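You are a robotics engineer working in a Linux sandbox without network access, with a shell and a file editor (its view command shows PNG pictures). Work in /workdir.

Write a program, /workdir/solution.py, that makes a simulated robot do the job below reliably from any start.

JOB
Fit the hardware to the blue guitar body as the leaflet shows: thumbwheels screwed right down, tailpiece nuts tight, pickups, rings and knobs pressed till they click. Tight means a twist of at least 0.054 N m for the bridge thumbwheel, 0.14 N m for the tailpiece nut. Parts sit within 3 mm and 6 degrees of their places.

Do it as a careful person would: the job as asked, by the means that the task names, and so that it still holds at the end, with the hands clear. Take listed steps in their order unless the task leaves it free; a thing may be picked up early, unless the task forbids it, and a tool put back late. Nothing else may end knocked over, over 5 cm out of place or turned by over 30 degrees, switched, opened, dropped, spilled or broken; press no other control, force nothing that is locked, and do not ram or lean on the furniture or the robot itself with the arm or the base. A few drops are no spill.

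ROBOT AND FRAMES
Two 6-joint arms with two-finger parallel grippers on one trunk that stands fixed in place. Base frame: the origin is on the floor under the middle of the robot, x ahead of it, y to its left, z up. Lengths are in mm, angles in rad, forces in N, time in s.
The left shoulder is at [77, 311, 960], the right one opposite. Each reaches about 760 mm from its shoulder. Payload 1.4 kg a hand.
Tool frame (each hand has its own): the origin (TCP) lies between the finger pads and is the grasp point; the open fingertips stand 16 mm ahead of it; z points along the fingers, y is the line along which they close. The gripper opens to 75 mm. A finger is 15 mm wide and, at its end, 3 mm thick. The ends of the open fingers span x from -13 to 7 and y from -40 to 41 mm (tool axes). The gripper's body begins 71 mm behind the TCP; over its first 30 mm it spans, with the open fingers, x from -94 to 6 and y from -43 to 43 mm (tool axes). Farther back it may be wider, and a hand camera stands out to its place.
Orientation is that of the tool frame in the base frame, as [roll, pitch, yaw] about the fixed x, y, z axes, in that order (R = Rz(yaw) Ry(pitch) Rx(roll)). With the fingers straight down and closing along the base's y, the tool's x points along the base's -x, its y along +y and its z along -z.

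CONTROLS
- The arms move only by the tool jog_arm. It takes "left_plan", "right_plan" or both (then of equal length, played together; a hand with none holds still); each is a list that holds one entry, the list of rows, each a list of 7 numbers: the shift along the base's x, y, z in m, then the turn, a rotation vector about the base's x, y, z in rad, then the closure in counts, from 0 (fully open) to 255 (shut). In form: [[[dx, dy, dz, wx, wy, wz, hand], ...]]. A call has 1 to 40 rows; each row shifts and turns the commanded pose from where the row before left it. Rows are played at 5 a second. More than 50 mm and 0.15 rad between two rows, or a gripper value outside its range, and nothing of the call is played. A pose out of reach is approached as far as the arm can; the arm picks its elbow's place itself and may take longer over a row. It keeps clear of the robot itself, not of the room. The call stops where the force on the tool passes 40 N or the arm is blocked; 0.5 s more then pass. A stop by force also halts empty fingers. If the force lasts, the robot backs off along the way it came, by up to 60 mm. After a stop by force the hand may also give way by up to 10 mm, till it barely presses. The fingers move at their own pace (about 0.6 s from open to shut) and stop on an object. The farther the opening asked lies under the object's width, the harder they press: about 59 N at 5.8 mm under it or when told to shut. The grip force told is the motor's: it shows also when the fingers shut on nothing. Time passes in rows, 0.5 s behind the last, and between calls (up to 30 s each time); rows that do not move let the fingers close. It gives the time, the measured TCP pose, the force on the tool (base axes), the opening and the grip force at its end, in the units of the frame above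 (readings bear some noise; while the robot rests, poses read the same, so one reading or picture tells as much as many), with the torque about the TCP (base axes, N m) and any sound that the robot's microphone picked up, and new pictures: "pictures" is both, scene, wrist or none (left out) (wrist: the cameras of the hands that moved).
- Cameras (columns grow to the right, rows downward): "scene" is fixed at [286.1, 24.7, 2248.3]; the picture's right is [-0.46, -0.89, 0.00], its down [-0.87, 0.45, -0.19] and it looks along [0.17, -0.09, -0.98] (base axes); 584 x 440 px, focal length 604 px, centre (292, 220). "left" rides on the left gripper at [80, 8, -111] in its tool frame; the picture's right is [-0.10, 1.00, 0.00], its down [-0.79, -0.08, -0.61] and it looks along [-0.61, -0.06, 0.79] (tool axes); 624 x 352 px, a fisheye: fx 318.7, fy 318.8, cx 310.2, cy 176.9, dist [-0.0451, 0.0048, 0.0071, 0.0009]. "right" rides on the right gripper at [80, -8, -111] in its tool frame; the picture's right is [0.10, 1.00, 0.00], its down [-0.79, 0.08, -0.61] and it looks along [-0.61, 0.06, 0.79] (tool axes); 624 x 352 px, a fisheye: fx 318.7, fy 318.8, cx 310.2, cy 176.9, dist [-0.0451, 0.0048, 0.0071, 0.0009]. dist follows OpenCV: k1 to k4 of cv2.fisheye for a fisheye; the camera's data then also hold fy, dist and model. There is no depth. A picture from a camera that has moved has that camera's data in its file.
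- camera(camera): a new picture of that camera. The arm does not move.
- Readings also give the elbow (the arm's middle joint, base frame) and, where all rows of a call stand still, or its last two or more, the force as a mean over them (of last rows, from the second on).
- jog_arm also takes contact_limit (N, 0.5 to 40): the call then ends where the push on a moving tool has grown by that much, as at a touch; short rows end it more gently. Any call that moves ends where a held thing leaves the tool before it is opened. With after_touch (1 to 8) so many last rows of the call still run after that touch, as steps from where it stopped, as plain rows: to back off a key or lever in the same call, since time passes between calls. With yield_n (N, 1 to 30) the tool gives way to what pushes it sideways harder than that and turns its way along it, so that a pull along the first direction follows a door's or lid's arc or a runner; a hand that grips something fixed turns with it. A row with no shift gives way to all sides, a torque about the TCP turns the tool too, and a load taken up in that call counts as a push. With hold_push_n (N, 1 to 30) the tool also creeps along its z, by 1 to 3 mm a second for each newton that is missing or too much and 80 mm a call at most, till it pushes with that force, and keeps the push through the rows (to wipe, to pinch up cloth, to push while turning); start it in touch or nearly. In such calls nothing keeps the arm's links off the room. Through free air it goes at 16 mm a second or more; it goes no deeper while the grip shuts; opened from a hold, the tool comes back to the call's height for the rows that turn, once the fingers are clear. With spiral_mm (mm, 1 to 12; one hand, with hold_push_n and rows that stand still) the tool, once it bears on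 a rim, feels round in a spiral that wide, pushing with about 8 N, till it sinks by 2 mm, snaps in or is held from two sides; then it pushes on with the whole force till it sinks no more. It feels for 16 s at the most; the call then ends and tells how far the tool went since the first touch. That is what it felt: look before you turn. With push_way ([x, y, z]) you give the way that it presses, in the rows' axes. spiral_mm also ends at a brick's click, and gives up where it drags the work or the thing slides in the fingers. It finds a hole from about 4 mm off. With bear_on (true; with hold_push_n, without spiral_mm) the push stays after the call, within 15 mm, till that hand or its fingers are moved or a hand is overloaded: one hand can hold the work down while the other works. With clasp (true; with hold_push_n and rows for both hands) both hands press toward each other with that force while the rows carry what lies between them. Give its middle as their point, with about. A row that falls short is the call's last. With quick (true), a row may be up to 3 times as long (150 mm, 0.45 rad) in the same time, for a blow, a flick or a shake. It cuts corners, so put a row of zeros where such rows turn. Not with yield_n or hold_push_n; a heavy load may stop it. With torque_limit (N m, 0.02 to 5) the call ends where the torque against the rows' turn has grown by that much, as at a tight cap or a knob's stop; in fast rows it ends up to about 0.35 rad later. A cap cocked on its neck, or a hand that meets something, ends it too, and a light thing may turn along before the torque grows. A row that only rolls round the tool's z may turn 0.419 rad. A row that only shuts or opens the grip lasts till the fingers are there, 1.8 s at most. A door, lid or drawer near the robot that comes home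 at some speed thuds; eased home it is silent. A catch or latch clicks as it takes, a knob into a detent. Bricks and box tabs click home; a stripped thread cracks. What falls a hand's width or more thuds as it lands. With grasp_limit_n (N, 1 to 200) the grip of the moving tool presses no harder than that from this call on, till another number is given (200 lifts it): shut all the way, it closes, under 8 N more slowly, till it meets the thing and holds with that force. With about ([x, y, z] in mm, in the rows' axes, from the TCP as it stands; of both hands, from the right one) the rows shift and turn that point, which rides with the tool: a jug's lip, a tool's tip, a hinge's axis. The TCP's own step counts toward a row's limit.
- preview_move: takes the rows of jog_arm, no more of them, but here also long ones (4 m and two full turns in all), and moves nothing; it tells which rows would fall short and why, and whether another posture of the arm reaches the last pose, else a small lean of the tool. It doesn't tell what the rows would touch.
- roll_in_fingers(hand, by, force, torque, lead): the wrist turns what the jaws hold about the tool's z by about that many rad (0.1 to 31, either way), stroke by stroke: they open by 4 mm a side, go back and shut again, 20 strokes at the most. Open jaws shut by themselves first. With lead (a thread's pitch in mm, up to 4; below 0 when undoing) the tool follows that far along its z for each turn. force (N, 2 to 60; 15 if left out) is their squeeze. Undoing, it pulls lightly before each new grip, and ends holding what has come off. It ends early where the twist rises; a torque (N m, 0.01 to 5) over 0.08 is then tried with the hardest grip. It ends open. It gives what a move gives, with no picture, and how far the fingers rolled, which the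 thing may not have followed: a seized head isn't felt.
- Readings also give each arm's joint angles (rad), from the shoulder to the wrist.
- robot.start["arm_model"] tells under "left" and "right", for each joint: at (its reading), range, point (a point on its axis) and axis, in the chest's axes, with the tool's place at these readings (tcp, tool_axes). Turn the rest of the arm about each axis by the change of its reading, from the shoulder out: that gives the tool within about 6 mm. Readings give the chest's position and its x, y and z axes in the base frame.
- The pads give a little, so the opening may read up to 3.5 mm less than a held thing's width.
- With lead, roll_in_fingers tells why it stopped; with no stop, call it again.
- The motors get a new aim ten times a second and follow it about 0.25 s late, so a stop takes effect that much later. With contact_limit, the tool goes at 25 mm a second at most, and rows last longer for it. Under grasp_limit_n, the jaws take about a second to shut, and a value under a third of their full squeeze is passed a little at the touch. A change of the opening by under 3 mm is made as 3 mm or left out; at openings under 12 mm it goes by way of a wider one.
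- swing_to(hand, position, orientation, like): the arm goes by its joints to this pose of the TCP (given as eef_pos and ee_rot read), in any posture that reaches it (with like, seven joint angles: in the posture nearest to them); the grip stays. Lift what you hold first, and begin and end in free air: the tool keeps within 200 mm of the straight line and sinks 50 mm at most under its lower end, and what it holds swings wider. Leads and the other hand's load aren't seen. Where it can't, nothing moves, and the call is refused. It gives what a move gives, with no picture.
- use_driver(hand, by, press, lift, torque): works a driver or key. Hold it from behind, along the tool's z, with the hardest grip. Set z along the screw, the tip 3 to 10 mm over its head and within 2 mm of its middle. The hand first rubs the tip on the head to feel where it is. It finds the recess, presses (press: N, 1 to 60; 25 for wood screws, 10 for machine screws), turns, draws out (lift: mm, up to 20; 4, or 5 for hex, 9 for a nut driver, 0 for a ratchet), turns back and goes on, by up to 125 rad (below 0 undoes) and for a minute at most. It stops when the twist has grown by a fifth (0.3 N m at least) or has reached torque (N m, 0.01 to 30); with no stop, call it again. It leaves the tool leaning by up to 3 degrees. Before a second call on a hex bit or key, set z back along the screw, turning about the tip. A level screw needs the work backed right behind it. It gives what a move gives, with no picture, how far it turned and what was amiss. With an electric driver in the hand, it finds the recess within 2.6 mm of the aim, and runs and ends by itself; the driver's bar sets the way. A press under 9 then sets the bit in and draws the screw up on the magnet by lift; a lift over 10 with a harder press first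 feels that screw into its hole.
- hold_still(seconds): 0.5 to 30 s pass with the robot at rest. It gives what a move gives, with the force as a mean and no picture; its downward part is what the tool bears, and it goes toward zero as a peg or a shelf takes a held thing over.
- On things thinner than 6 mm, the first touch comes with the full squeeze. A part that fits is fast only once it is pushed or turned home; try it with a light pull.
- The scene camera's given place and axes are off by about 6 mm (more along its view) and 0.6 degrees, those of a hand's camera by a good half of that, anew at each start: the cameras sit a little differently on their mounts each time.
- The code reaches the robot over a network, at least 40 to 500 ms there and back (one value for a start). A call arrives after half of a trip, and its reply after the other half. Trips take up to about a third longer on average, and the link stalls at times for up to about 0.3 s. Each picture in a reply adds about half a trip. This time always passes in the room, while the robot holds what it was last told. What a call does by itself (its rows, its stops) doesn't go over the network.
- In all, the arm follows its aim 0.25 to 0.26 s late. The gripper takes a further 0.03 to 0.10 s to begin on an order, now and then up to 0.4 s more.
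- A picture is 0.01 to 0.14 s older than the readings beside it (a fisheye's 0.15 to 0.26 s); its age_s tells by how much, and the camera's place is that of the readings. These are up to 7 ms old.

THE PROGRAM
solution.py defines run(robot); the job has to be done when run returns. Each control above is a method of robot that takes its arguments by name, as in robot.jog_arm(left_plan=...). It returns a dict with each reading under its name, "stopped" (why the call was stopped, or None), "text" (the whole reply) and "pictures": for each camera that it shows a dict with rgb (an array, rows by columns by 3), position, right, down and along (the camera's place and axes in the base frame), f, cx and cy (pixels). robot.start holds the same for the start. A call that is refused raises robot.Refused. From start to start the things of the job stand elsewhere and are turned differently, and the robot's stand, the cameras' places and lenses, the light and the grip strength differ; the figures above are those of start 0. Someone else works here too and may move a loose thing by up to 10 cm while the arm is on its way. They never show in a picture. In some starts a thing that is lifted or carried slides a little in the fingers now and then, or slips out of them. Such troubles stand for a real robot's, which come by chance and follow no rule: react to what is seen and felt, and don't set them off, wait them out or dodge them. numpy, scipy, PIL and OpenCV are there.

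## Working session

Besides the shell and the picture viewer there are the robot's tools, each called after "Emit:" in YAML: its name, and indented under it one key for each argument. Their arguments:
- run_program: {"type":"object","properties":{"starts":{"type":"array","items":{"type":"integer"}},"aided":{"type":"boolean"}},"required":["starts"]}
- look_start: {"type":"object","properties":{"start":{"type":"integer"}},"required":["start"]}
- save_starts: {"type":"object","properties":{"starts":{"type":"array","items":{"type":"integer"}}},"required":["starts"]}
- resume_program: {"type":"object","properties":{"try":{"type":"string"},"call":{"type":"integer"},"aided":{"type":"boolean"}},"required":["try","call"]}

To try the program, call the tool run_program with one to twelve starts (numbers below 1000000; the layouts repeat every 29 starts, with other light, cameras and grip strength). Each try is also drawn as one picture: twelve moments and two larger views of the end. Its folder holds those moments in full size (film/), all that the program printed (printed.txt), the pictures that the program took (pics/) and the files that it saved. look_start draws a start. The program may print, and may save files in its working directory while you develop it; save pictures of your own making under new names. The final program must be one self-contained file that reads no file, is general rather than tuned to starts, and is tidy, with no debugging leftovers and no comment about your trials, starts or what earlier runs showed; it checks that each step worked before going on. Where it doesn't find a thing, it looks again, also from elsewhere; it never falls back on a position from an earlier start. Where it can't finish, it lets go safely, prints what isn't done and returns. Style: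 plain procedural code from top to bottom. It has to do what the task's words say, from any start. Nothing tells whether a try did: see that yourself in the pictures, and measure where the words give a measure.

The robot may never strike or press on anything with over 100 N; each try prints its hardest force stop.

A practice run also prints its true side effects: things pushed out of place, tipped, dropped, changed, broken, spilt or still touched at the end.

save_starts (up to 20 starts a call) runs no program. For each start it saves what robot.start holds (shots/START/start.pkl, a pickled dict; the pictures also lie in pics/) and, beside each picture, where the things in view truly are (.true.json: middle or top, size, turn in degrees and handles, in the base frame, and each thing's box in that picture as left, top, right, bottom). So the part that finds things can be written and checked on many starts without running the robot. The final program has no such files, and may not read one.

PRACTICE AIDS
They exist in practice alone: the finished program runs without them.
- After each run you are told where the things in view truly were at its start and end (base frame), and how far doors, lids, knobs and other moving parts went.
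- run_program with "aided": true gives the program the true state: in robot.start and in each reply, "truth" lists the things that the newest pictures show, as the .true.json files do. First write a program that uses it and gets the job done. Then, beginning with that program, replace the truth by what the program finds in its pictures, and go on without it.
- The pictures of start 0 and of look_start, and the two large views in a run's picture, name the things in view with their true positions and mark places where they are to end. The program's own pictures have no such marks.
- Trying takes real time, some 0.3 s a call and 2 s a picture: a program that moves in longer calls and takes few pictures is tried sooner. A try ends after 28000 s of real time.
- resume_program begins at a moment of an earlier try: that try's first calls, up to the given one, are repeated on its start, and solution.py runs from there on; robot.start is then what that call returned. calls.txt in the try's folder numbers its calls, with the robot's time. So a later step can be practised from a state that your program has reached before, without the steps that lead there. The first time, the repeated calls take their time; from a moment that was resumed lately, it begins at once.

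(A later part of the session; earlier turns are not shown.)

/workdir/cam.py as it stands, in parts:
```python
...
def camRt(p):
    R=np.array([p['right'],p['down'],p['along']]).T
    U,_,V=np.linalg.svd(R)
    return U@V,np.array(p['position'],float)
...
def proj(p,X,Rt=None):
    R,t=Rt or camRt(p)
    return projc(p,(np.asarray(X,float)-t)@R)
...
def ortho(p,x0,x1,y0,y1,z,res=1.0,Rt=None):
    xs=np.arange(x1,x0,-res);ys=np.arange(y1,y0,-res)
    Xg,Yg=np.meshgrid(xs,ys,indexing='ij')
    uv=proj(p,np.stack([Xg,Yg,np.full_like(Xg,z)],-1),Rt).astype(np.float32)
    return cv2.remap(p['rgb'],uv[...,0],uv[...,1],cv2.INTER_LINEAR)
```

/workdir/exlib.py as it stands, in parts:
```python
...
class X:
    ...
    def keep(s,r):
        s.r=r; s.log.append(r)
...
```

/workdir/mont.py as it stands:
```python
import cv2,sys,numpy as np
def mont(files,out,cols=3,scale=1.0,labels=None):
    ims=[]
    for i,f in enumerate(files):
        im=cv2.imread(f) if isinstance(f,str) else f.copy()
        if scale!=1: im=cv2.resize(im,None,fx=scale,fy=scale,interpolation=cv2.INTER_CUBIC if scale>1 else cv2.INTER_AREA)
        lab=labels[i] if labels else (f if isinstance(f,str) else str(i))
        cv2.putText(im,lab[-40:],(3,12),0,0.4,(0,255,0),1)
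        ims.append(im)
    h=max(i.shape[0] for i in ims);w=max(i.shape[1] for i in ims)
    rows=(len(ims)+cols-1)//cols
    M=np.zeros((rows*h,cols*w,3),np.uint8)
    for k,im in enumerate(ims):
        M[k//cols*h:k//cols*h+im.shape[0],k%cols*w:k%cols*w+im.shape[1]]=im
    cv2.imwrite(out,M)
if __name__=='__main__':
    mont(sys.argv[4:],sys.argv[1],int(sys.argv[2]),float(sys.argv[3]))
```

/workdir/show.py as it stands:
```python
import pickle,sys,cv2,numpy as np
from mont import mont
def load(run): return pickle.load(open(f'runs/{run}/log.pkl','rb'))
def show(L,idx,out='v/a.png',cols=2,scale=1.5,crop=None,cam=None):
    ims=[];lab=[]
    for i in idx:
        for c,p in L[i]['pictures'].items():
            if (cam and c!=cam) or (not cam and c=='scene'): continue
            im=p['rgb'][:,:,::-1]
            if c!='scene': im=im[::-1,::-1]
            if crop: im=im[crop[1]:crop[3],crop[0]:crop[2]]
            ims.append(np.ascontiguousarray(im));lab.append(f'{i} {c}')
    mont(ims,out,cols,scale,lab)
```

Emit:
run_program:
  starts: [1]
  aided: true

```text
start 1: the program ran to its end; ended at 30 s after 12 calls; force stops 0; side effects: none; picture: runs/007_start1/film.png
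truly, at the start (base frame, mm): saddle bridge middle [359.0, -339.0, 753.0], turned -90.0 degrees; stop tailpiece middle [359.0, -259.0, 753.0], turned -90.0 degrees; silver neck pickup middle [586.0, -345.0, 760.0], turned -177.0 degrees; pickup ring middle [470.0, -339.0, 750.0], turned -90.0 degrees; black bridge pickup middle [575.0, -260.0, 760.0], turned -90.0 degrees; pickup ring middle [470.0, -259.0, 750.0], turned -90.0 degrees; bridge thumbwheel middle [583.0, 426.0, 756.0], turned -90.0 degrees; tailpiece nut middle [515.0, 454.0, 753.0], turned -93.0 degrees; gold volume knob middle [514.0, 506.0, 748.0], turned 93.0 degrees; black tone knob middle [386.0, 514.0, 748.0], turned -83.0 degrees; bridge thumbwheel middle [583.0, 350.0, 756.0], turned -90.0 degrees; tailpiece nut middle [513.0, 350.0, 753.0], turned -90.0 degrees; gold volume knob middle [437.0, 316.0, 754.0], turned 113.0 degrees; black tone knob middle [363.0, 344.0, 754.0], turned -170.0 degrees; knob tray middle [478.0, 388.0, 749.0], turned -90.0 degrees; blue guitar body middle [610.0, 50.0, 777.0], turned -90.0 degrees
truly, at the end (base frame, mm): saddle bridge middle [359.0, -339.0, 753.0], turned -90.0 degrees; stop tailpiece middle [359.0, -259.0, 753.0], turned -90.0 degrees; silver neck pickup middle [586.0, -345.0, 760.0], turned -177.0 degrees; pickup ring middle [470.0, -339.0, 750.0], turned -90.0 degrees; black bridge pickup middle [575.0, -260.0, 760.0], turned -90.0 degrees; pickup ring middle [470.0, -259.0, 750.0], turned -90.0 degrees; bridge thumbwheel middle [583.0, 426.0, 756.0], turned -90.0 degrees; tailpiece nut middle [515.0, 454.0, 753.0], turned -93.0 degrees; gold volume knob middle [514.0, 506.0, 748.0], turned 93.0 degrees; black tone knob middle [386.0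, 514.0, 748.0], turned -83.0 degrees; bridge thumbwheel middle [583.0, 350.0, 756.0], turned -90.0 degrees; tailpiece nut middle [513.0, 350.0, 753.0], turned -90.0 degrees; gold volume knob middle [437.0, 316.0, 754.0], turned 113.0 degrees; black tone knob middle [363.0, 344.0, 754.0], turned -170.0 degrees; pickup tray middle [462.0, -299.0, 746.0], turned -90.0 degrees; hand microphone middle [184.0, 519.0, 774.0], turned 94.0 degrees
1 GO [ 350 -300  950] right [346.6, -300.9, 949.9] [-3.136, -0.005, 3.14] F [-1.8, -0.3, -0.4] M [-0.05, -0.02, 0.0] w 75.0 0.0 None []
2 GO [592.5  78.7 893.9] left [589.4, 81.0, 896.0] [-3.14, 0.518, 2.796] F [-4.5, 1.8, -1.7] M [0.01, 0.05, 0.02] w 0.0 38.9 None []
3 GO [592.5  78.7 843.9] left [597.1, 79.0, 847.7] [3.141, 0.529, 2.796] F [0.3, -0.3, 1.6] M [0.02, 0.03, 0.03] w 0.0 38.8 None []
4 GO [592.5  78.7 808.9] left [592.7, 77.5, 807.3] [-3.142, 0.529, 2.793] F [0.3, 1.9, 0.9] M [-0.03, 0.04, -0.01] w 0.0 38.6 None []
5 GO [592.5  78.7 768.9] left [596.3, 75.1, 784.1] [3.14, 0.548, 2.787] F [-1.2, 1.3, 3.5] M [0.05, 0.08, 0.03] w 0.0 39.4 None []
6 GO [576.3  75.1 784.1] left [592.7, 74.1, 783.7] [3.133, 0.604, 2.789] F [3.3, -0.5, 2.9] M [-0.01, -0.02, -0.04] w 0.0 39.6 None []
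[{'name': 'blue guitar body', 'centre': [610.0, 50.0, 777.0], 'size': [441.0, 327.0, 74.0], 'yaw': -90.0, 'tilt': 0, 'foot_top_z': [740.0, 814.0]}]
7 GO [572.7  74.1 783.7] left [582.9, 73.0, 784.0] [3.13, 0.644, 2.796] F [7.9, -1.2, 0.7] M [-0.01, 0.01, -0.01] w 0.0 39.1 None []
[{'name': 'blue guitar body', 'centre': [610.0, 50.0, 777.0], 'size': [441.0, 327.0, 74.0], 'yaw': -90.0, 'tilt': 0, 'foot_top_z': [740.0, 814.0]}]
8 GO [562.9  73.  784. ] left [574.9, 73.6, 790.5] [3.117, 0.686, 2.805] F [7.9, -0.7, 0.0] M [0.01, -0.06, -0.03] w 0.0 40.0 None []
[{'name': 'blue guitar body', 'centre': [609.0, 50.0, 777.0], 'size': [441.0, 327.0, 74.0], 'yaw': -90.0, 'tilt': 0, 'foot_top_z': [740.0, 814.0]}]
9 GO [554.9  73.6 790.5] left [552.9, 69.8, 798.3] [3.123, 0.684, 2.801] F [3.9, -0.9, 3.6] M [0.04, -0.12, 0.02] w 0.0 39.5 None []
[{'name': 'blue guitar body', 'centre': [607.0, 50.0, 777.0], 'size': [441.0, 327.0, 74.0], 'yaw': -90.0, 'tilt': 0, 'foot_top_z': [740.0, 814.0]}]
10 GO [532.9  69.8 798.3] left [531.4, 68.5, 798.0] [3.135, 0.682, 2.803] F [3.9, 0.2, 4.5] M [-0.03, -0.14, -0.03] w 0.0 39.3 None []
[{'name': 'blue guitar body', 'centre': [607.0, 50.0, 777.0], 'size': [441.0, 327.0, 74.0], 'yaw': -90.0, 'tilt': 0, 'foot_top_z': [740.0, 814.0]}]
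11 GO [531.4  68.5 878. ] left [493.5, 79.3, 842.8] [3.131, 0.513, 2.782] F [-0.5, 1.1, -1.0] M [0.0, -0.07, -0.02] w 0.0 39.3 None []
12 GO [300 450 980] left [298.0, 445.0, 980.5] [-3.131, 0.012, -2.578] F [-2.4, -1.3, -0.5] M [-0.01, -0.04, 0.02] w 0.0 39.4 None []
[]
```

```bash
cd /workdir; python3 - <<'E'
from show import *
L=load('007_start1')
show(L,[3,4,5,6,8,10],'v/a.png',cols=3,scale=1,cam='left')
for i in range(3,12): print(i,L[i]['left_joint angles'],L[i].get('left_mean force'),L[i]['time'])
E
```

```text
3 [0.394, 1.026, 0.0, 0.86, 0.726, 1.595, 0.042] [-0.64, 0.09, 0.65] 7.4
4 [0.4, 1.044, 0.0, 0.991, 0.578, 1.595, 0.044] [-1.3, 1.11, 0.96] 9.3
5 [0.401, 1.077, 0.0, 1.026, 0.49, 1.595, 0.038] [-1.01, 0.09, 4.46] 12.3
6 [0.41, 1.014, 0.0, 1.175, 0.349, 1.611, 0.047] [5.1, -1.38, 2.74] 14.6
7 [0.421, 0.949, 0.0, 1.316, 0.234, 1.628, 0.061] [8.16, -2.27, 0.0] 17.0
8 [0.433, 0.887, 0.0, 1.431, 0.143, 1.655, 0.075] [9.36, -1.39, -0.85] 19.2
9 [0.457, 0.81, 0.0, 1.541, 0.113, 1.663, 0.091] [5.11, -0.67, 3.22] 21.5
10 [0.476, 0.749, 0.0, 1.656, 0.059, 1.665, 0.108] [5.36, -0.71, 3.55] 23.7
11 [0.485, 0.63, 0.0, 1.587, 0.415, 1.642, 0.11] [-0.27, 0.06, -1.55] 25.4
```

View /workdir/v/a.png

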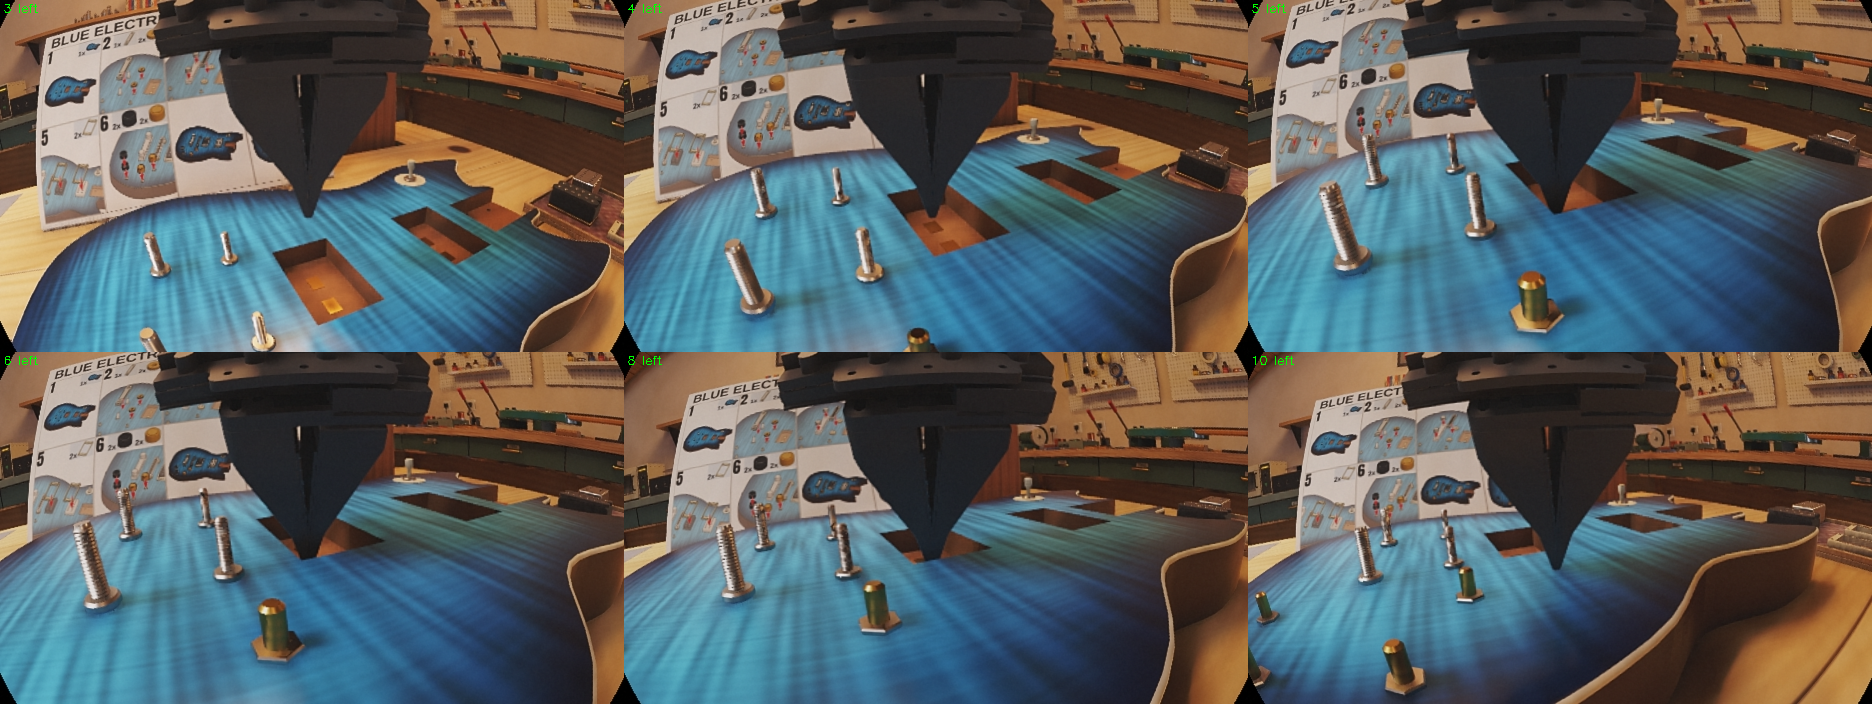

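```bash
cd /workdir; cat > ba1.py <<'E'
from show import *;from cam import *
from scipy import ndimage as ndi
L=load('006_start1')
views=[(i,'left') for i in (8,9,10,11,12,13,14,15,16,17,18,19,20,21,22,23)]+[(i,'right') for i in (34,36,37,39,40,41,42)]
Z=783.
X0,X1,Y0,Y1=420,800,-190,300
def fingermask(c):
    ims=np.array([l['pictures'][c]['rgb'] for l in L if c in l['pictures']]).astype(np.float32)
    mx=np.percentile(ims.max(3),80,axis=0)
    m=(mx<95).astype(np.uint8)
    m=cv2.morphologyEx(m,cv2.MORPH_CLOSE,np.ones((9,9),np.uint8))
    return cv2.dilate(m,np.ones((9,9),np.uint8))
FM={c:fingermask(c) for c in('left','right')}
def grid(res):
    xs=np.arange(X1,X0,-res);ys=np.arange(Y1,Y0,-res)
    Xg,Yg=np.meshgrid(xs,ys,indexing='ij');return np.stack([Xg,Yg,np.full_like(Xg,Z)],-1)
pins=[(650,165,30,7),(568,165,30,7),(647,118,26,6),(573,118,26,6),(533,215,14,8),(527,115,14,8),(483,195,14,8),(477,140,14,8),(692,-55,24,6)]
def warp(v,Rt,G,res,img=None):
    p=L[v[0]]['pictures'][v[1]]
    uv=proj(p,G,Rt).astype(np.float32)
    im=cv2.remap(p['rgb'].astype(np.float32) if img is None else img,uv[...,0],uv[...,1],cv2.INTER_CUBIC)
    ok=cv2.remap(1-FM[v[1]],uv[...,0],uv[...,1],cv2.INTER_NEAREST)
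    d=G-Rt[1];dist=np.linalg.norm(d,axis=-1);s=np.abs(d[...,2])/dist
    ok=ok.copy()
    for x,y,h,r in pins:
        a=np.array([x,y]);b=Rt[1][:2]+(a-Rt[1][:2])*(Rt[1][2]-Z)/max(Rt[1][2]-Z-h,5)
        f=lambda q:(int((Y1-q[1])/res),int((X1-q[0])/res))
        cv2.line(ok,f(a),f(b),0,int((2*r+8)/res))
    w=ok*np.minimum(s*319/dist,1.5)**2*(1 if v[1]=='left' else 0.3)
    return im,w.astype(np.float32)
def feat(im):
    return ((im[...,2]-im[...,0])/(im.sum(-1)+60)).astype(np.float32),np.log(im[...,2]+im[...,1]+40).astype(np.float32)
def bp(f,w,s1,s2):
    g=lambda a,s:cv2.GaussianBlur(a,(0,0),s)
    m=(w>0).astype(np.float32)
    return g(f*m,s1)/(g(m,s1)+1e-4)-g(f*m,s2)/(g(m,s2)+1e-4)
if __name__=='__main__':
  poses={v:camRt(L[v[0]]['pictures'][v[1]]) for v in views}
  for res,s1,s2,its in [(2,4,15,4),(2,2,8,4),(1,1.5,6,4),(0.7,1.2,5,5)]:
    G=grid(res)
    for it in range(its):
        W=[warp(v,poses[v],G,res) for v in views]
        sel=[k for k,v in enumerate(views) if v[1]=='left' or res<2 or it>1 or s1<4]
        T=sum(W[k][0]*W[k][1][...,None] for k in sel)/(sum(W[k][1] for k in sel)+1e-6)[...,None]
        blue=((T[...,2]-T[...,0])>4).astype(np.uint8)
        blue=cv2.morphologyEx(blue,cv2.MORPH_OPEN,np.ones((3,3),np.uint8))
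        top=cv2.dilate(blue,np.ones((2*int(s1*1.5)+1,)*2,np.uint8))
        wt=sum(W[k][1] for k in sel)
        F=[[bp(f,w,s1,s2) for f in feat(im)] for im,w in W]
        TF=[sum(F[k][c]*W[k][1] for k in sel)/(wt+1e-6) for c in (0,1)]
        inner=cv2.erode(blue,np.ones((int(2.5*s2),)*2,np.uint8))
        out=[]
        for k,v in enumerate(views):
            R,t=poses[v]
            w=cv2.erode(W[k][1],np.ones((5,5),np.uint8))*top
            H=np.zeros((6,6));g=np.zeros(6)
            for c,wc in ((0,w*4),(1,w*inner)):
                m=wc>1e-3
                if m.sum()<50: continue
                gy,gx=np.gradient(TF[c]); gr=np.stack([-gy[m]/res,-gx[m]/res],-1)
                d=G[m]-t
                gr3=np.c_[gr,-(gr*d[:,:2]).sum(1)/d[:,2]]
                J=np.c_[gr3,np.cross(d,gr3)]
                e=F[k][c][m]-TF[c][m]
                sc=np.sqrt(np.average(e**2,weights=wc[m]))
                ww=wc[m]/(1+(e/(2*sc))**2)
                H+=(J*ww[:,None]).T@J;g+=J.T@(ww*e)
            H+=np.diag([1e-5]*3+[1]*3)*(10 if s1>=4 else 1)
            dx=np.linalg.solve(H,g)
            poses[v]=(Rot.from_rotvec(dx[3:]).as_matrix()@R,t+dx[:3]);out.append(np.linalg.norm(dx[:3]))
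        print(res,s1,np.round(out,1))
  cv2.imwrite('v/a.png',cv2.resize(np.clip(T,0,255).astype(np.uint8)[:,:,::-1],None,fx=2,fy=2))
  pickle.dump(poses,open('ba1.pkl','wb'))
  for v in views:
    R0,t0=camRt(L[v[0]]['pictures'][v[1]]);R,t=poses[v]
    print(v,np.round(t-t0,1),np.round(np.degrees(Rot.from_matrix(R@R0.T).as_rotvec()),2))
E
time python3 ba1.py
```

```text
2 4 [ nan  7.7  nan  nan  nan  1.4  nan  nan  nan  6.2  nan  4.7  nan  nan
  2.7  4.3  nan  nan  nan  nan 13.5  nan 18.9]/workdir/ba1.py:32: RuntimeWarning: invalid value encountered in log
  return ((im[...,2]-im[...,0])/(im.sum(-1)+60)).astype(np.float32),np.log(im[...,2]+im[...,1]+40).astype(np.float32)
Traceback (most recent call last):
  File "/workdir/ba1.py", line 42, in <module>
    W=[warp(v,poses[v],G,res) for v in views]
       ~~~~^^^^^^^^^^^^^^^^^^
  File "/workdir/ba1.py", line 28, in warp
    cv2.line(ok,f(a),f(b),0,int((2*r+8)/res))
                     ~^^^
  File "/workdir/ba1.py", line 27, in <lambda>
    f=lambda q:(int((Y1-q[1])/res),int((X1-q[0])/res))
                ~~~^^^^^^^^^^^^^^^
ValueError: cannot convert float NaN to integer

real	0m1.280s
user	0m1.175s
sys	0m0.213s
```

View /workdir/v/a.png

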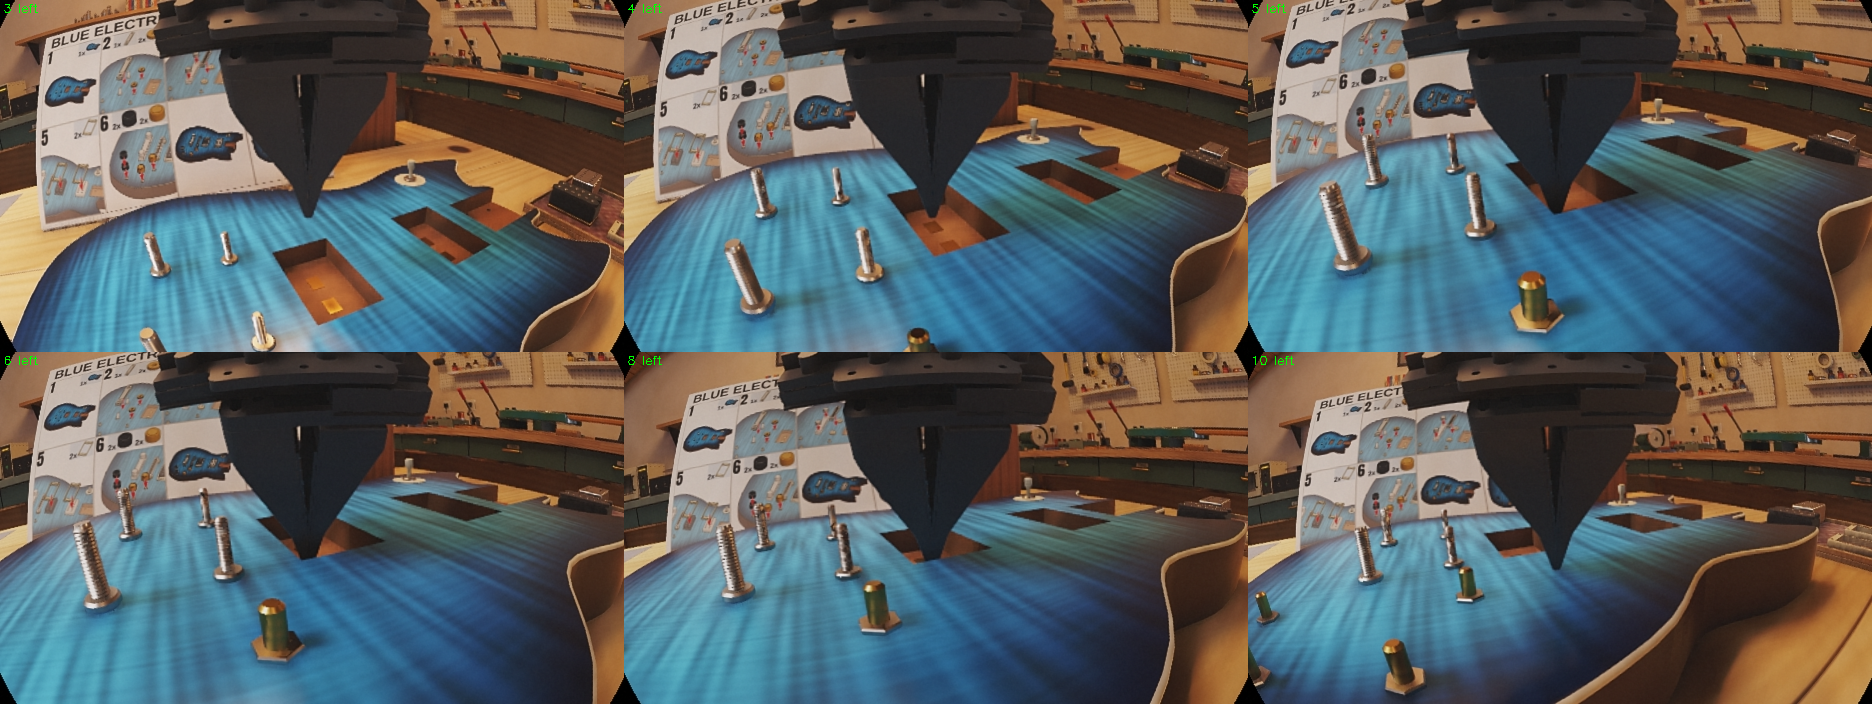

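```bash
cd /workdir; sed -i 's/    ok=cv2.remap(1-FM/    im=np.clip(im,0,255)\n    ok=cv2.remap(1-FM/' ba1.py; time python3 ba1.py 2>&1 | tail -32
```

```text
 0.5 0.3 0.2 1.2 0.3]
0.7 1.2 [0.2 0.1 0.1 0.1 0.1 0.1 0.  0.  0.1 0.  0.1 0.1 0.1 0.1 0.1 0.3 0.4 0.3
 0.2 0.2 0.2 1.1 0.3]
0.7 1.2 [0.2 0.1 0.1 0.1 0.  0.  0.  0.  0.1 0.  0.  0.  0.1 0.1 0.1 0.2 0.3 0.2
 0.1 0.1 0.2 1.  0.3]
0.7 1.2 [0.1 0.1 0.1 0.  0.  0.  0.  0.  0.  0.  0.  0.  0.1 0.  0.  0.1 0.2 0.2
 0.1 0.1 0.1 0.9 0.2]
0.7 1.2 [0.1 0.1 0.  0.  0.  0.  0.  0.  0.  0.  0.  0.  0.1 0.  0.  0.1 0.2 0.1
 0.  0.  0.1 0.8 0.2]
(8, 'left') [-1.  -2.7 -0.4] [-0.1  -0.95  0.93]
(9, 'left') [-1.6 -2.3 -1.3] [-0.12 -0.78  0.84]
(10, 'left') [-2.5 -0.6 -1.3] [-0.26 -0.61  0.73]
(11, 'left') [-3.8 -0.8 -0.7] [-0.28 -0.55  0.41]
(12, 'left') [-5.2 -0.6 -0.4] [-0.41 -0.49  0.1 ]
(13, 'left') [-6.1 -0.1 -0.2] [-0.41 -0.42 -0.04]
(14, 'left') [-4.9  1.7 -0.8] [-0.43 -0.42  0.3 ]
(15, 'left') [-3.2  0.6 -1.4] [-0.44 -0.67  0.45]
(16, 'left') [-2.3  0.5 -1.8] [-0.32 -0.55  0.69]
(17, 'left') [-4.1  2.5 -1.7] [-0.35 -0.37  0.36]
(18, 'left') [-2.7  1.5 -3.4] [-0.3  -0.46  0.54]
(19, 'left') [-5.2 -1.5 -0.5] [-0.19 -0.55  0.22]
(20, 'left') [-2.8 -1.4 -2.6] [-0.08 -0.52  0.56]
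(21, 'left') [ 0.5 -1.2 -2. ] [-0.08 -0.95  0.6 ]
(22, 'left') [-5.1  0.6 -2.3] [-0.17 -0.41  0.8 ]
(23, 'left') [-4.2  3.4 -2. ] [-0.14 -0.22  0.68]
(34, 'right') [ -6.3  10.8 -11.9] [ 2.04 -1.51 -0.45]
(36, 'right') [-4.7  9.  -9.3] [ 2.04 -1.55 -0.17]
(37, 'right') [ -3.3   5.7 -11.7] [ 2.36 -1.24 -0.  ]
(39, 'right') [ -4.3  10.1 -16.3] [ 2.63 -1.77 -0.51]
(40, 'right') [ -3.3   6.7 -15.8] [ 2.74 -1.43 -0.51]
(41, 'right') [-8.5 17.2  1.3] [-0.33 -1.14 -0.67]
(42, 'right') [ -6.5   8.4 -14.8] [ 2.67 -1.67 -1.25]
real	0m12.660s
user	0m15.456s
sys	0m0.568s
```

View /workdir/v/a.png

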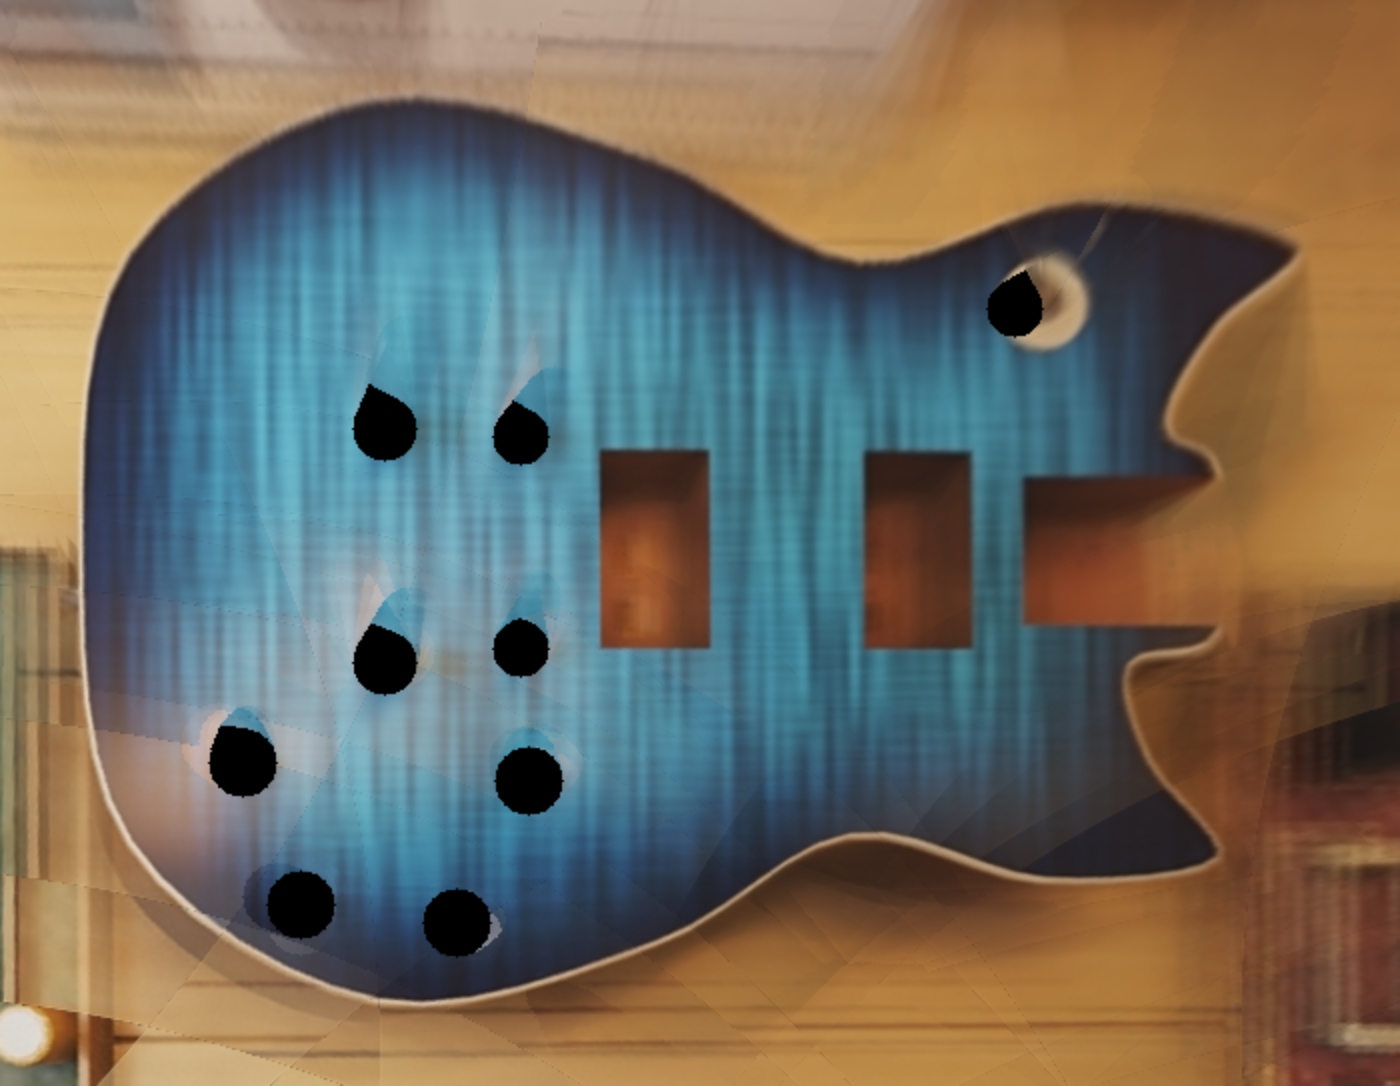

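```bash
cd /workdir; cp v/a.png v/ortho0.png; cat > ba2.py <<'E'
from show import *;from cam import *
from scipy import ndimage as ndi
from scipy.interpolate import CubicSpline
import ba1
# initial outline, clicked on the orthophoto (pixels), from pocket corner round the tail to the other pocket corner
P=np.array([(1216,476),(1212,462),(1200,449),(1180,443),(1166,432),(1164,415),(1172,385),(1195,350),(1222,315),(1255,288),(1285,264),(1296,249),(1280,238),(1230,222),(1170,209),(1100,204),(1040,211),(985,231),(925,255),(870,265),(825,258),(780,234),(730,200),(670,168),(600,140),(520,112),(460,101),(400,98),(340,107),(280,131),(220,169),(165,215),(125,262),(102,315),(89,380),(84,460),(83,560),(86,660),(93,740),(107,795),(135,845),(175,887),(230,932),(290,972),(350,996),(420,1002),(490,993),(560,973),(630,950),(690,925),(745,890),(795,854),(835,836),(875,832),(920,839),(975,861),(1030,876),(1090,879),(1150,875),(1195,866),(1214,855),(1208,838),(1175,805),(1145,760),(1127,715),(1123,680),(1135,659),(1165,653),(1198,646),(1213,637),(1217,626)],float)
def tobody(P):
    return np.c_[(550-P[:,1])*0.35*1.03,(690-P[:,0])*0.35*1.03]
OUT=tobody(P)
print(OUT.min(0),OUT.max(0))
print(tobody(np.array([(601,451),(710,648),(865,452),(972,648),(1025,478),(1216,626)],float)))
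print(tobody(np.array([((300-y)/.35,(800-x)/.35) for x,y,_,_ in ba1.pins])))
pickle.dump(OUT,open('out0.pkl','wb'))
L=ba1.L
ims=[L[i]['pictures'][c]['rgb'][::-1,::-1,::-1][y:y+100,x:x+150] for i,c,x,y in [(10,'left',310,150),(10,'left',470,200),(12,'left',200,230),(36,'right',150,210)]]
mont([cv2.resize(np.ascontiguousarray(i),None,fx=6,fy=6,interpolation=cv2.INTER_NEAREST) for i in ims],'v/a.png',2)
E
python3 ba2.py
```

```text
[-162.946 -218.463] [162.946  218.8235]
[[  35.6895   32.0845]
 [ -35.329    -7.21  ]
 [  35.329   -63.0875]
 [ -35.329  -101.661 ]
 [  25.956  -120.7675]
 [ -27.398  -189.623 ]]
[[  43.775  109.695]
 [ -40.685  109.695]
 [  40.685   61.285]
 [ -35.535   61.285]
 [ -76.735  161.195]
 [ -82.915   58.195]
 [-128.235  140.595]
 [-134.415   83.945]
 [  87.035 -116.905]]
```

View /workdir/v/a.png

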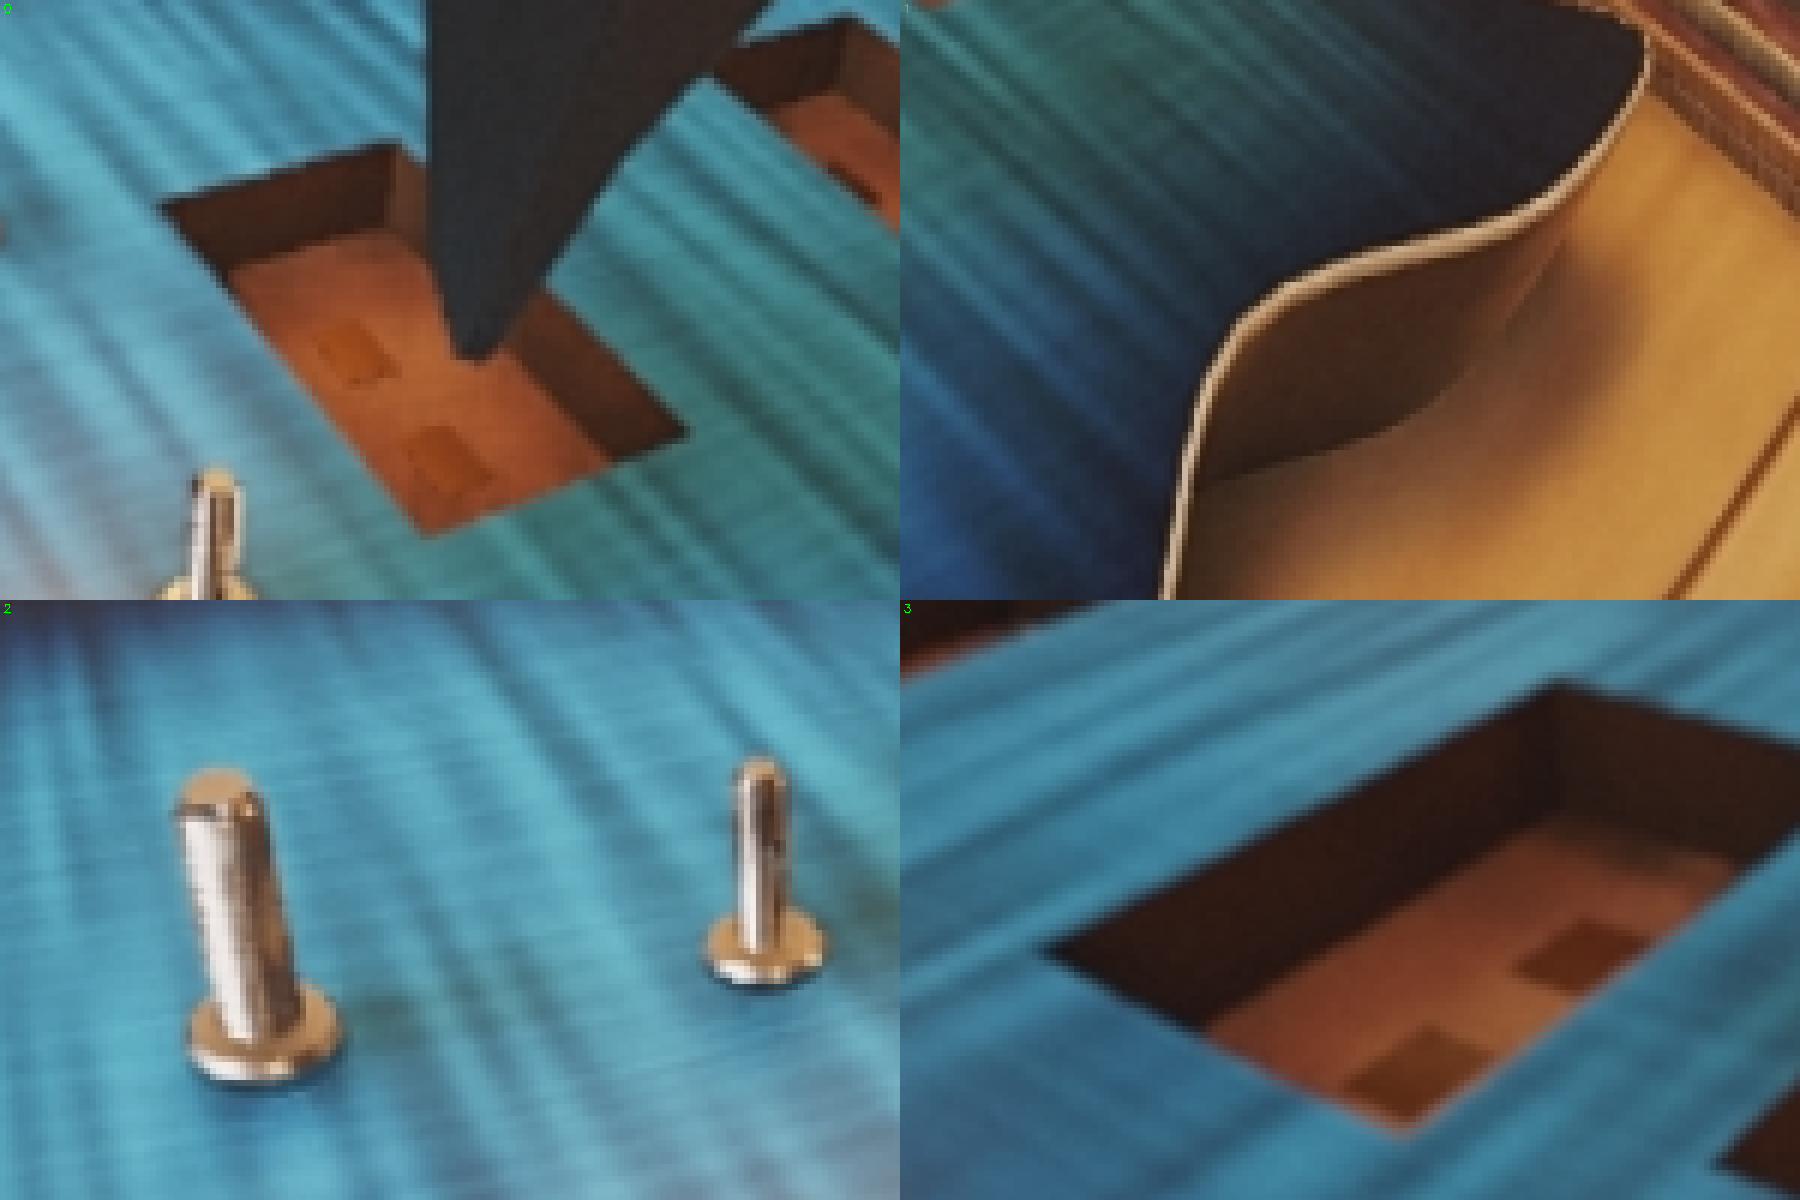

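```bash
cd /workdir; cat > edge.py <<'E'
from cam import *
from scipy.interpolate import CubicSpline
def sample(F,uv):
    sh=uv.shape[:-1]
    uv=uv.reshape(-1,sh[-1],2).astype(np.float32)
    return cv2.remap(F,uv[...,0],uv[...,1],cv2.INTER_CUBIC,borderMode=cv2.BORDER_REPLICATE).reshape(sh+F.shape[2:])
def spline_pts(C,step):
    s=np.r_[0,np.cumsum(np.linalg.norm(np.diff(C,axis=0),axis=1))]
    return s,np.arange(step/2,s[-1],step)
def model_edges(M,cam,basis):
    """points, tangents (outside to the right/left), kind"""
    P=[];N=[];K=[];I=[]
    s,u=basis
    cs=CubicSpline(s,M['out']);p=cs(u);t=cs(u,1);t/=np.linalg.norm(t,axis=1)[:,None]
    P.append(np.c_[p,0*u]);N.append(np.c_[t[:,1],-t[:,0],0*u]);K.append(np.zeros(len(u)));I.append(np.full(len(u),-1))
    def line(a,b,n,cnt):
        f=np.linspace(0.06,0.94,cnt)[:,None];q=np.array(a)*(1-f)+np.array(b)*f
        P.append(np.c_[q,np.zeros(cnt)]);N.append(np.tile(list(n)+[0],(cnt,1)));K.append(np.ones(cnt));I.append(np.full(cnt,-1))
    w,l=M['cav'][2:4]
    for cy in M['cav'][:2]:
        line((-l,cy+w),(l,cy+w),(0,-1),20);line((-l,cy-w),(l,cy-w),(0,1),20)
        line((l,cy-w),(l,cy+w),(-1,0),12);line((-l,cy-w),(-l,cy+w),(1,0),12)
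    a,b,c=M['poc']
    line((b,a),(c,a),(0,-1),14);line((b,a),(b,-185),(1,0),14);line((c,a),(c,-185),(-1,0),14)
    for k,(x,y,kind) in enumerate(zip(M['pins'][:,0],M['pins'][:,1],[0,0,1,1,2,2,2,2])):
        r,h,fr,fh=M['pk'][kind]
        d=np.array([x,y])-cam[:2];D=np.linalg.norm(d);az=np.arctan2(d[1],d[0])
        def ring(rad,z,angs,nz):
            n=np.c_[np.cos(az+angs),np.sin(az+angs),0*angs]
            P.append(np.array([x,y,0])+rad*n+np.array([0,0,1])*np.reshape(z,(-1,1)));N.append(-n);K.append(np.full(len(angs),2));I.append(np.full(len(angs),k))
        zs=np.linspace(0.45*h,h-1.5,6)
        for sg in (1,-1): ring(r,zs,np.full(6,sg*(np.pi/2+r/D)),0)
        ring(r-0.6,h,np.radians([-25,0,25]),0)
        if kind<2:
            ring(fr,0,np.radians([110,130,155,180,205,230,250]),0);ring(fr,fh,np.radians([55,75,-55,-75]),0)
        else:
            ring(fr,0,np.radians([120,150,180,210,240]),0)
    return np.vstack(P),np.vstack(N),np.concatenate(K).astype(int),np.concatenate(I)
def feats(rgb):
    f=rgb.astype(np.float32)
    return np.dstack([f[...,0]*0.6+f[...,1]*0.3-0.1*f[...,2],0.6*f[...,0]-0.3*f[...,1]-0.7*f[...,2],f[...,0]-f[...,2]])
def img_normals(p,Rt,P,N):
    T=np.cross(N,[0,0,1.])
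    side=np.abs(np.sum(N[:,:2]*(P[:,:2]-Rt[1][:2]),1))<0.02*np.linalg.norm(P[:,:2]-Rt[1][:2],axis=1)
    return T,side
def measure(p,F,Rt,P,N,K,I,rng,mask=None):
    T,side=img_normals(p,Rt,P,N)
    T[side&(K==2)]=[0,0,1]
    uv=proj(p,P,Rt);t=proj(p,P+0.5*T,Rt)-uv;t/=np.linalg.norm(t,axis=1)[:,None]+1e-9
    n=np.c_[t[:,1],-t[:,0]];n*=np.sign(np.sum(n*(proj(p,P+0.5*N,Rt)-uv),1))[:,None]
    o=np.arange(-rng-1,rng+1.01,0.5)
    prof=sum(sample(F,uv[:,None]+o[None,:,None]*n[:,None]+a*t[:,None]) for a in(-1,0,1))/3
    prof=prof[np.arange(len(P)),:,K]
    g=(prof[:,4:]-prof[:,:-4]);oo=o[2:-2]
    j=np.argmax(g*(1-0.3*(oo/rng)**2),1);r=np.arange(len(P));jj=np.clip(j,1,g.shape[1]-2)
    a,b,c=g[r,jj-1],g[r,jj],g[r,jj+1]
    off=oo[jj]+0.5*np.clip(0.5*(a-c)/np.minimum(a-2*b+c,-1e-3),-1,1)
    H,W=F.shape[:2]
    ok=(j==jj)&(b>14)&(uv[:,0]>4)&(uv[:,0]<W-5)&(uv[:,1]>4)&(uv[:,1]<H-5)&(((P-Rt[1])@Rt[0])[:,2]>20)
    if mask is not None: ok&=mask[np.clip(uv[:,1].astype(int),0,H-1),np.clip(uv[:,0].astype(int),0,W-1)]==0
    return uv+off[:,None]*n,n,ok*np.minimum(b/50,1)
def moved(Rt,d):
    return Rot.from_rotvec(d[3:]).as_matrix()@Rt[0],Rt[1]+d[:3]
def jac(p,Rt,P,n):
    uv=proj(p,P,Rt)
    G=np.stack([np.sum((proj(p,P+0.05*e,Rt)-uv)*n,1)/0.05 for e in np.eye(3)],1)
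    return uv,G,np.c_[-G,-np.cross(P-Rt[1],G)]
def fit(p,Rt,M,basis,mask,rngs=(12,8,5,3,2.5),prior=(15,0.05)):
    F=feats(p['rgb']);Rt0=Rt
    for rng in rngs:
        P,N,K,I=model_edges(M,Rt[1],basis)
        q,n,w=measure(p,F,Rt,P,N,K,I,rng,mask)
        if rng>4: w=w*(K<2)
        for it in range(4):
            uv,G,J=jac(p,Rt,P,n);e=np.sum((q-uv)*n,1)
            ww=w/(1+(e/max(0.5,rng/(3+it)))**2)**2
            d0=np.r_[Rt0[1]-Rt[1],Rot.from_matrix(Rt0[0]@Rt[0].T).as_rotvec()];Pw=np.diag(np.repeat(np.array(prior)**-2.,3))
            Rt=moved(Rt,np.linalg.solve((J*ww[:,None]).T@J+Pw,J.T@(ww*e)+Pw@d0))
    return Rt,np.sum((w>0)&(np.abs(e)<0.8)),np.sum(w>0)
E
cat > ba3.py <<'E'
from show import *;from edge import *
import ba1,json,copy
L=ba1.L;poses=pickle.load(open('ba1.pkl','rb'))
M=dict(out=pickle.load(open('out0.pkl','rb')),cav=np.array([12.4,-82.4,19.5,35.5]),poc=np.array([-120.7,-27.4,26.]),
  pins=np.array([(41,109.7),(-41,109.7),(37,61.3),(-37,61.3),(-79,161),(-85,58),(-131,140),(-138,84.)]),pk=np.array([[4,30,7.5,2.],[2.5,23,6,2],[3,13,7,2]]))
basis=spline_pts(M['out'],4.)
org=np.array([800-550*.35,300-690*.35,783])
V=[]
for v,(R,t) in poses.items():
    p=L[v[0]]['pictures'][v[1]]
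    Rt,a,b=fit(p,(R,(t-org)*1.03),M,basis,ba1.FM[v[1]],(14,10,8,5,3));V.append([v,p,Rt,ba1.FM[v[1]]]);print(v,a,b)
for s in range(29):
    p=pickle.load(open(f'shots/{s}/start.pkl','rb'))['pictures']['scene']
    if p['along'][2]>-0.75: continue
    R,t=camRt(p)
    im=ortho(p,300,900,-400,400,784,2).astype(float);m=(im[...,2]-im[...,0]>10).astype(np.float32)
    T=np.zeros((170,230),np.float32);cv2.fillPoly(T,[np.int32(np.c_[115-M['out'][:,1]/2,85-M['out'][:,0]/2])],1)
    c=cv2.matchTemplate(m-0.3,T,cv2.TM_CCORR);j,i=cv2.minMaxLoc(c)[3]
    o=np.array([900-(i+85)*2,400-(j+115)*2,784])
    Rt,a,b=fit(p,(R,t-o),M,basis,None,(8,6,4,3),(15,0.02));print(s,o,a,b)
    if a>0.6*b: V.append([(s,'scene'),p,Rt,None])
tang=CubicSpline(basis[0],M['out'])(basis[0],1);nor=np.c_[tang[:,1],-tang[:,0]];nor/=np.linalg.norm(nor,axis=1)[:,None]
no=len(nor)
def apply(M,d):
    M=copy.deepcopy(M);M['out']+=nor*d[:no,None];d=d[no:]
    M['cav']+=d[:4];M['poc']+=d[4:7];M['pins']+=d[7:23].reshape(8,2);M['pk']+=d[23:35].reshape(3,4);return M
npar=no+35
for it in range(14):
    H=np.eye(npar)*0.3;g=np.zeros(npar);keep=[];Ms=[apply(M,0.05*e) for e in np.eye(npar)];tot=[]
    for v in V:
        p,Rt,mask=v[1:]
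        P,N,K,I=model_edges(M,Rt[1],basis);q,n,w=measure(p,feats(p['rgb']),Rt,P,N,K,I,6 if it<4 else 3,mask)
        if mask is None: w=w*(K<2)
        uv,G,J=jac(p,Rt,P,n);e=np.sum((q-uv)*n,1)
        ww=w/(1+(e/(3 if it<3 else 1.5 if it<6 else 0.6))**2)**2
        B=np.stack([np.sum((model_edges(m,Rt[1],basis)[0]-P)*G,1)/0.05 for m in Ms],1)
        A=np.linalg.inv((J*ww[:,None]).T@J+np.diag([1e-3]*3+[100]*3));JB=(J*ww[:,None]).T@B;Je=J.T@(ww*e)
        H+=(B*ww[:,None]).T@B-JB.T@A@JB;g+=B.T@(ww*e)-JB.T@A@Je;keep.append((A,JB,Je));tot.append(np.median(np.abs(e[w>0])))
    d=np.linalg.solve(H,g);M=apply(M,d)
    for v,(A,JB,Je) in zip(V,keep): v[2]=moved(v[2],A@(Je-JB@d))
    print(it,np.round(np.mean(tot),3),np.abs(d).max().round(2))
pp=CubicSpline(basis[0],M['out'])(basis[1]);print(pp.min(0),pp.max(0))
for k in('cav','poc','pins','pk'):print(k,np.round(M[k],2).tolist())
print(np.round(tot,2))
pickle.dump((M,basis,{v[0]:v[2] for v in V}),open('ba3.pkl','wb'))
E
time python3 ba3.py
```

```text
(8, 'left') 407 505
(9, 'left') 341 424
(10, 'left') 370 442
(11, 'left') 378 439
(12, 'left') 323 375
(13, 'left') 277 331
(14, 'left') 306 362
(15, 'left') 341 420
(16, 'left') 310 388
(17, 'left') 293 375
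(18, 'left') 338 406
(19, 'left') 283 301
(20, 'left') 386 435
(21, 'left') 368 490
(22, 'left') 307 382
(23, 'left') 286 363
(34, 'right') 391 483
(36, 'right') 360 455
(37, 'right') 385 497
(39, 'right') 410 545
(40, 'right') 417 535
(41, 'right') 256 307
(42, 'right') 332 445
0 [670 -48 784] 590 686
1 [614  76 784] 579 646
4 [662  58 784] 605 686
6 [676   2 784] 636 685
7 [612   6 784] 588 683
8 [ 624 -108  784] 592 674
10 [664 -30 784] 628 686
13 [672 -46 784] 559 659
15 [606  12 784] 603 684
16 [622   8 784] 586 669
19 [604 -50 784] 563 664
21 [614  12 784] 552 608
24 [668  58 784] 633 686
27 [626 -28 784] 621 686
0 0.272 2.37
1 0.139 1.11
2 0.143 0.56
3 0.142 0.31
4 0.134 0.14
5 0.131 0.11
6 0.131 0.21
7 0.125 0.12
8 0.124 0.09
9 0.123 0.08
10 0.122 0.07
11 0.122 0.07
12 0.122 0.07
13 0.122 0.06
[-161.67561073 -220.5050981 ] [161.51020652 217.71590567]
cav [13.57, -82.0, 19.7, 35.77]
poc [-120.56, -27.2, 26.87]
pins [[41.75, 109.32], [-40.97, 109.28], [37.59, 61.82], [-37.01, 61.85], [-78.27, 159.76], [-83.43, 58.93], [-127.89, 139.54], [-133.97, 84.15]]
pk [[3.93, 28.71, 5.31, 5.47], [2.48, 21.68, 4.21, 4.21], [2.71, 13.13, 5.03, 2.0]]
[0.11 0.13 0.11 0.11 0.12 0.12 0.14 0.1  0.1  0.11 0.11 0.09 0.1  0.16
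 0.14 0.14 0.19 0.22 0.18 0.16 0.19 0.14 0.21 0.11 0.1  0.1  0.1  0.1
 0.08 0.09 0.09 0.1  0.1  0.08 0.07 0.08 0.13]
real	1m12.808s
user	2m5.822s
sys	0m0.252s
```

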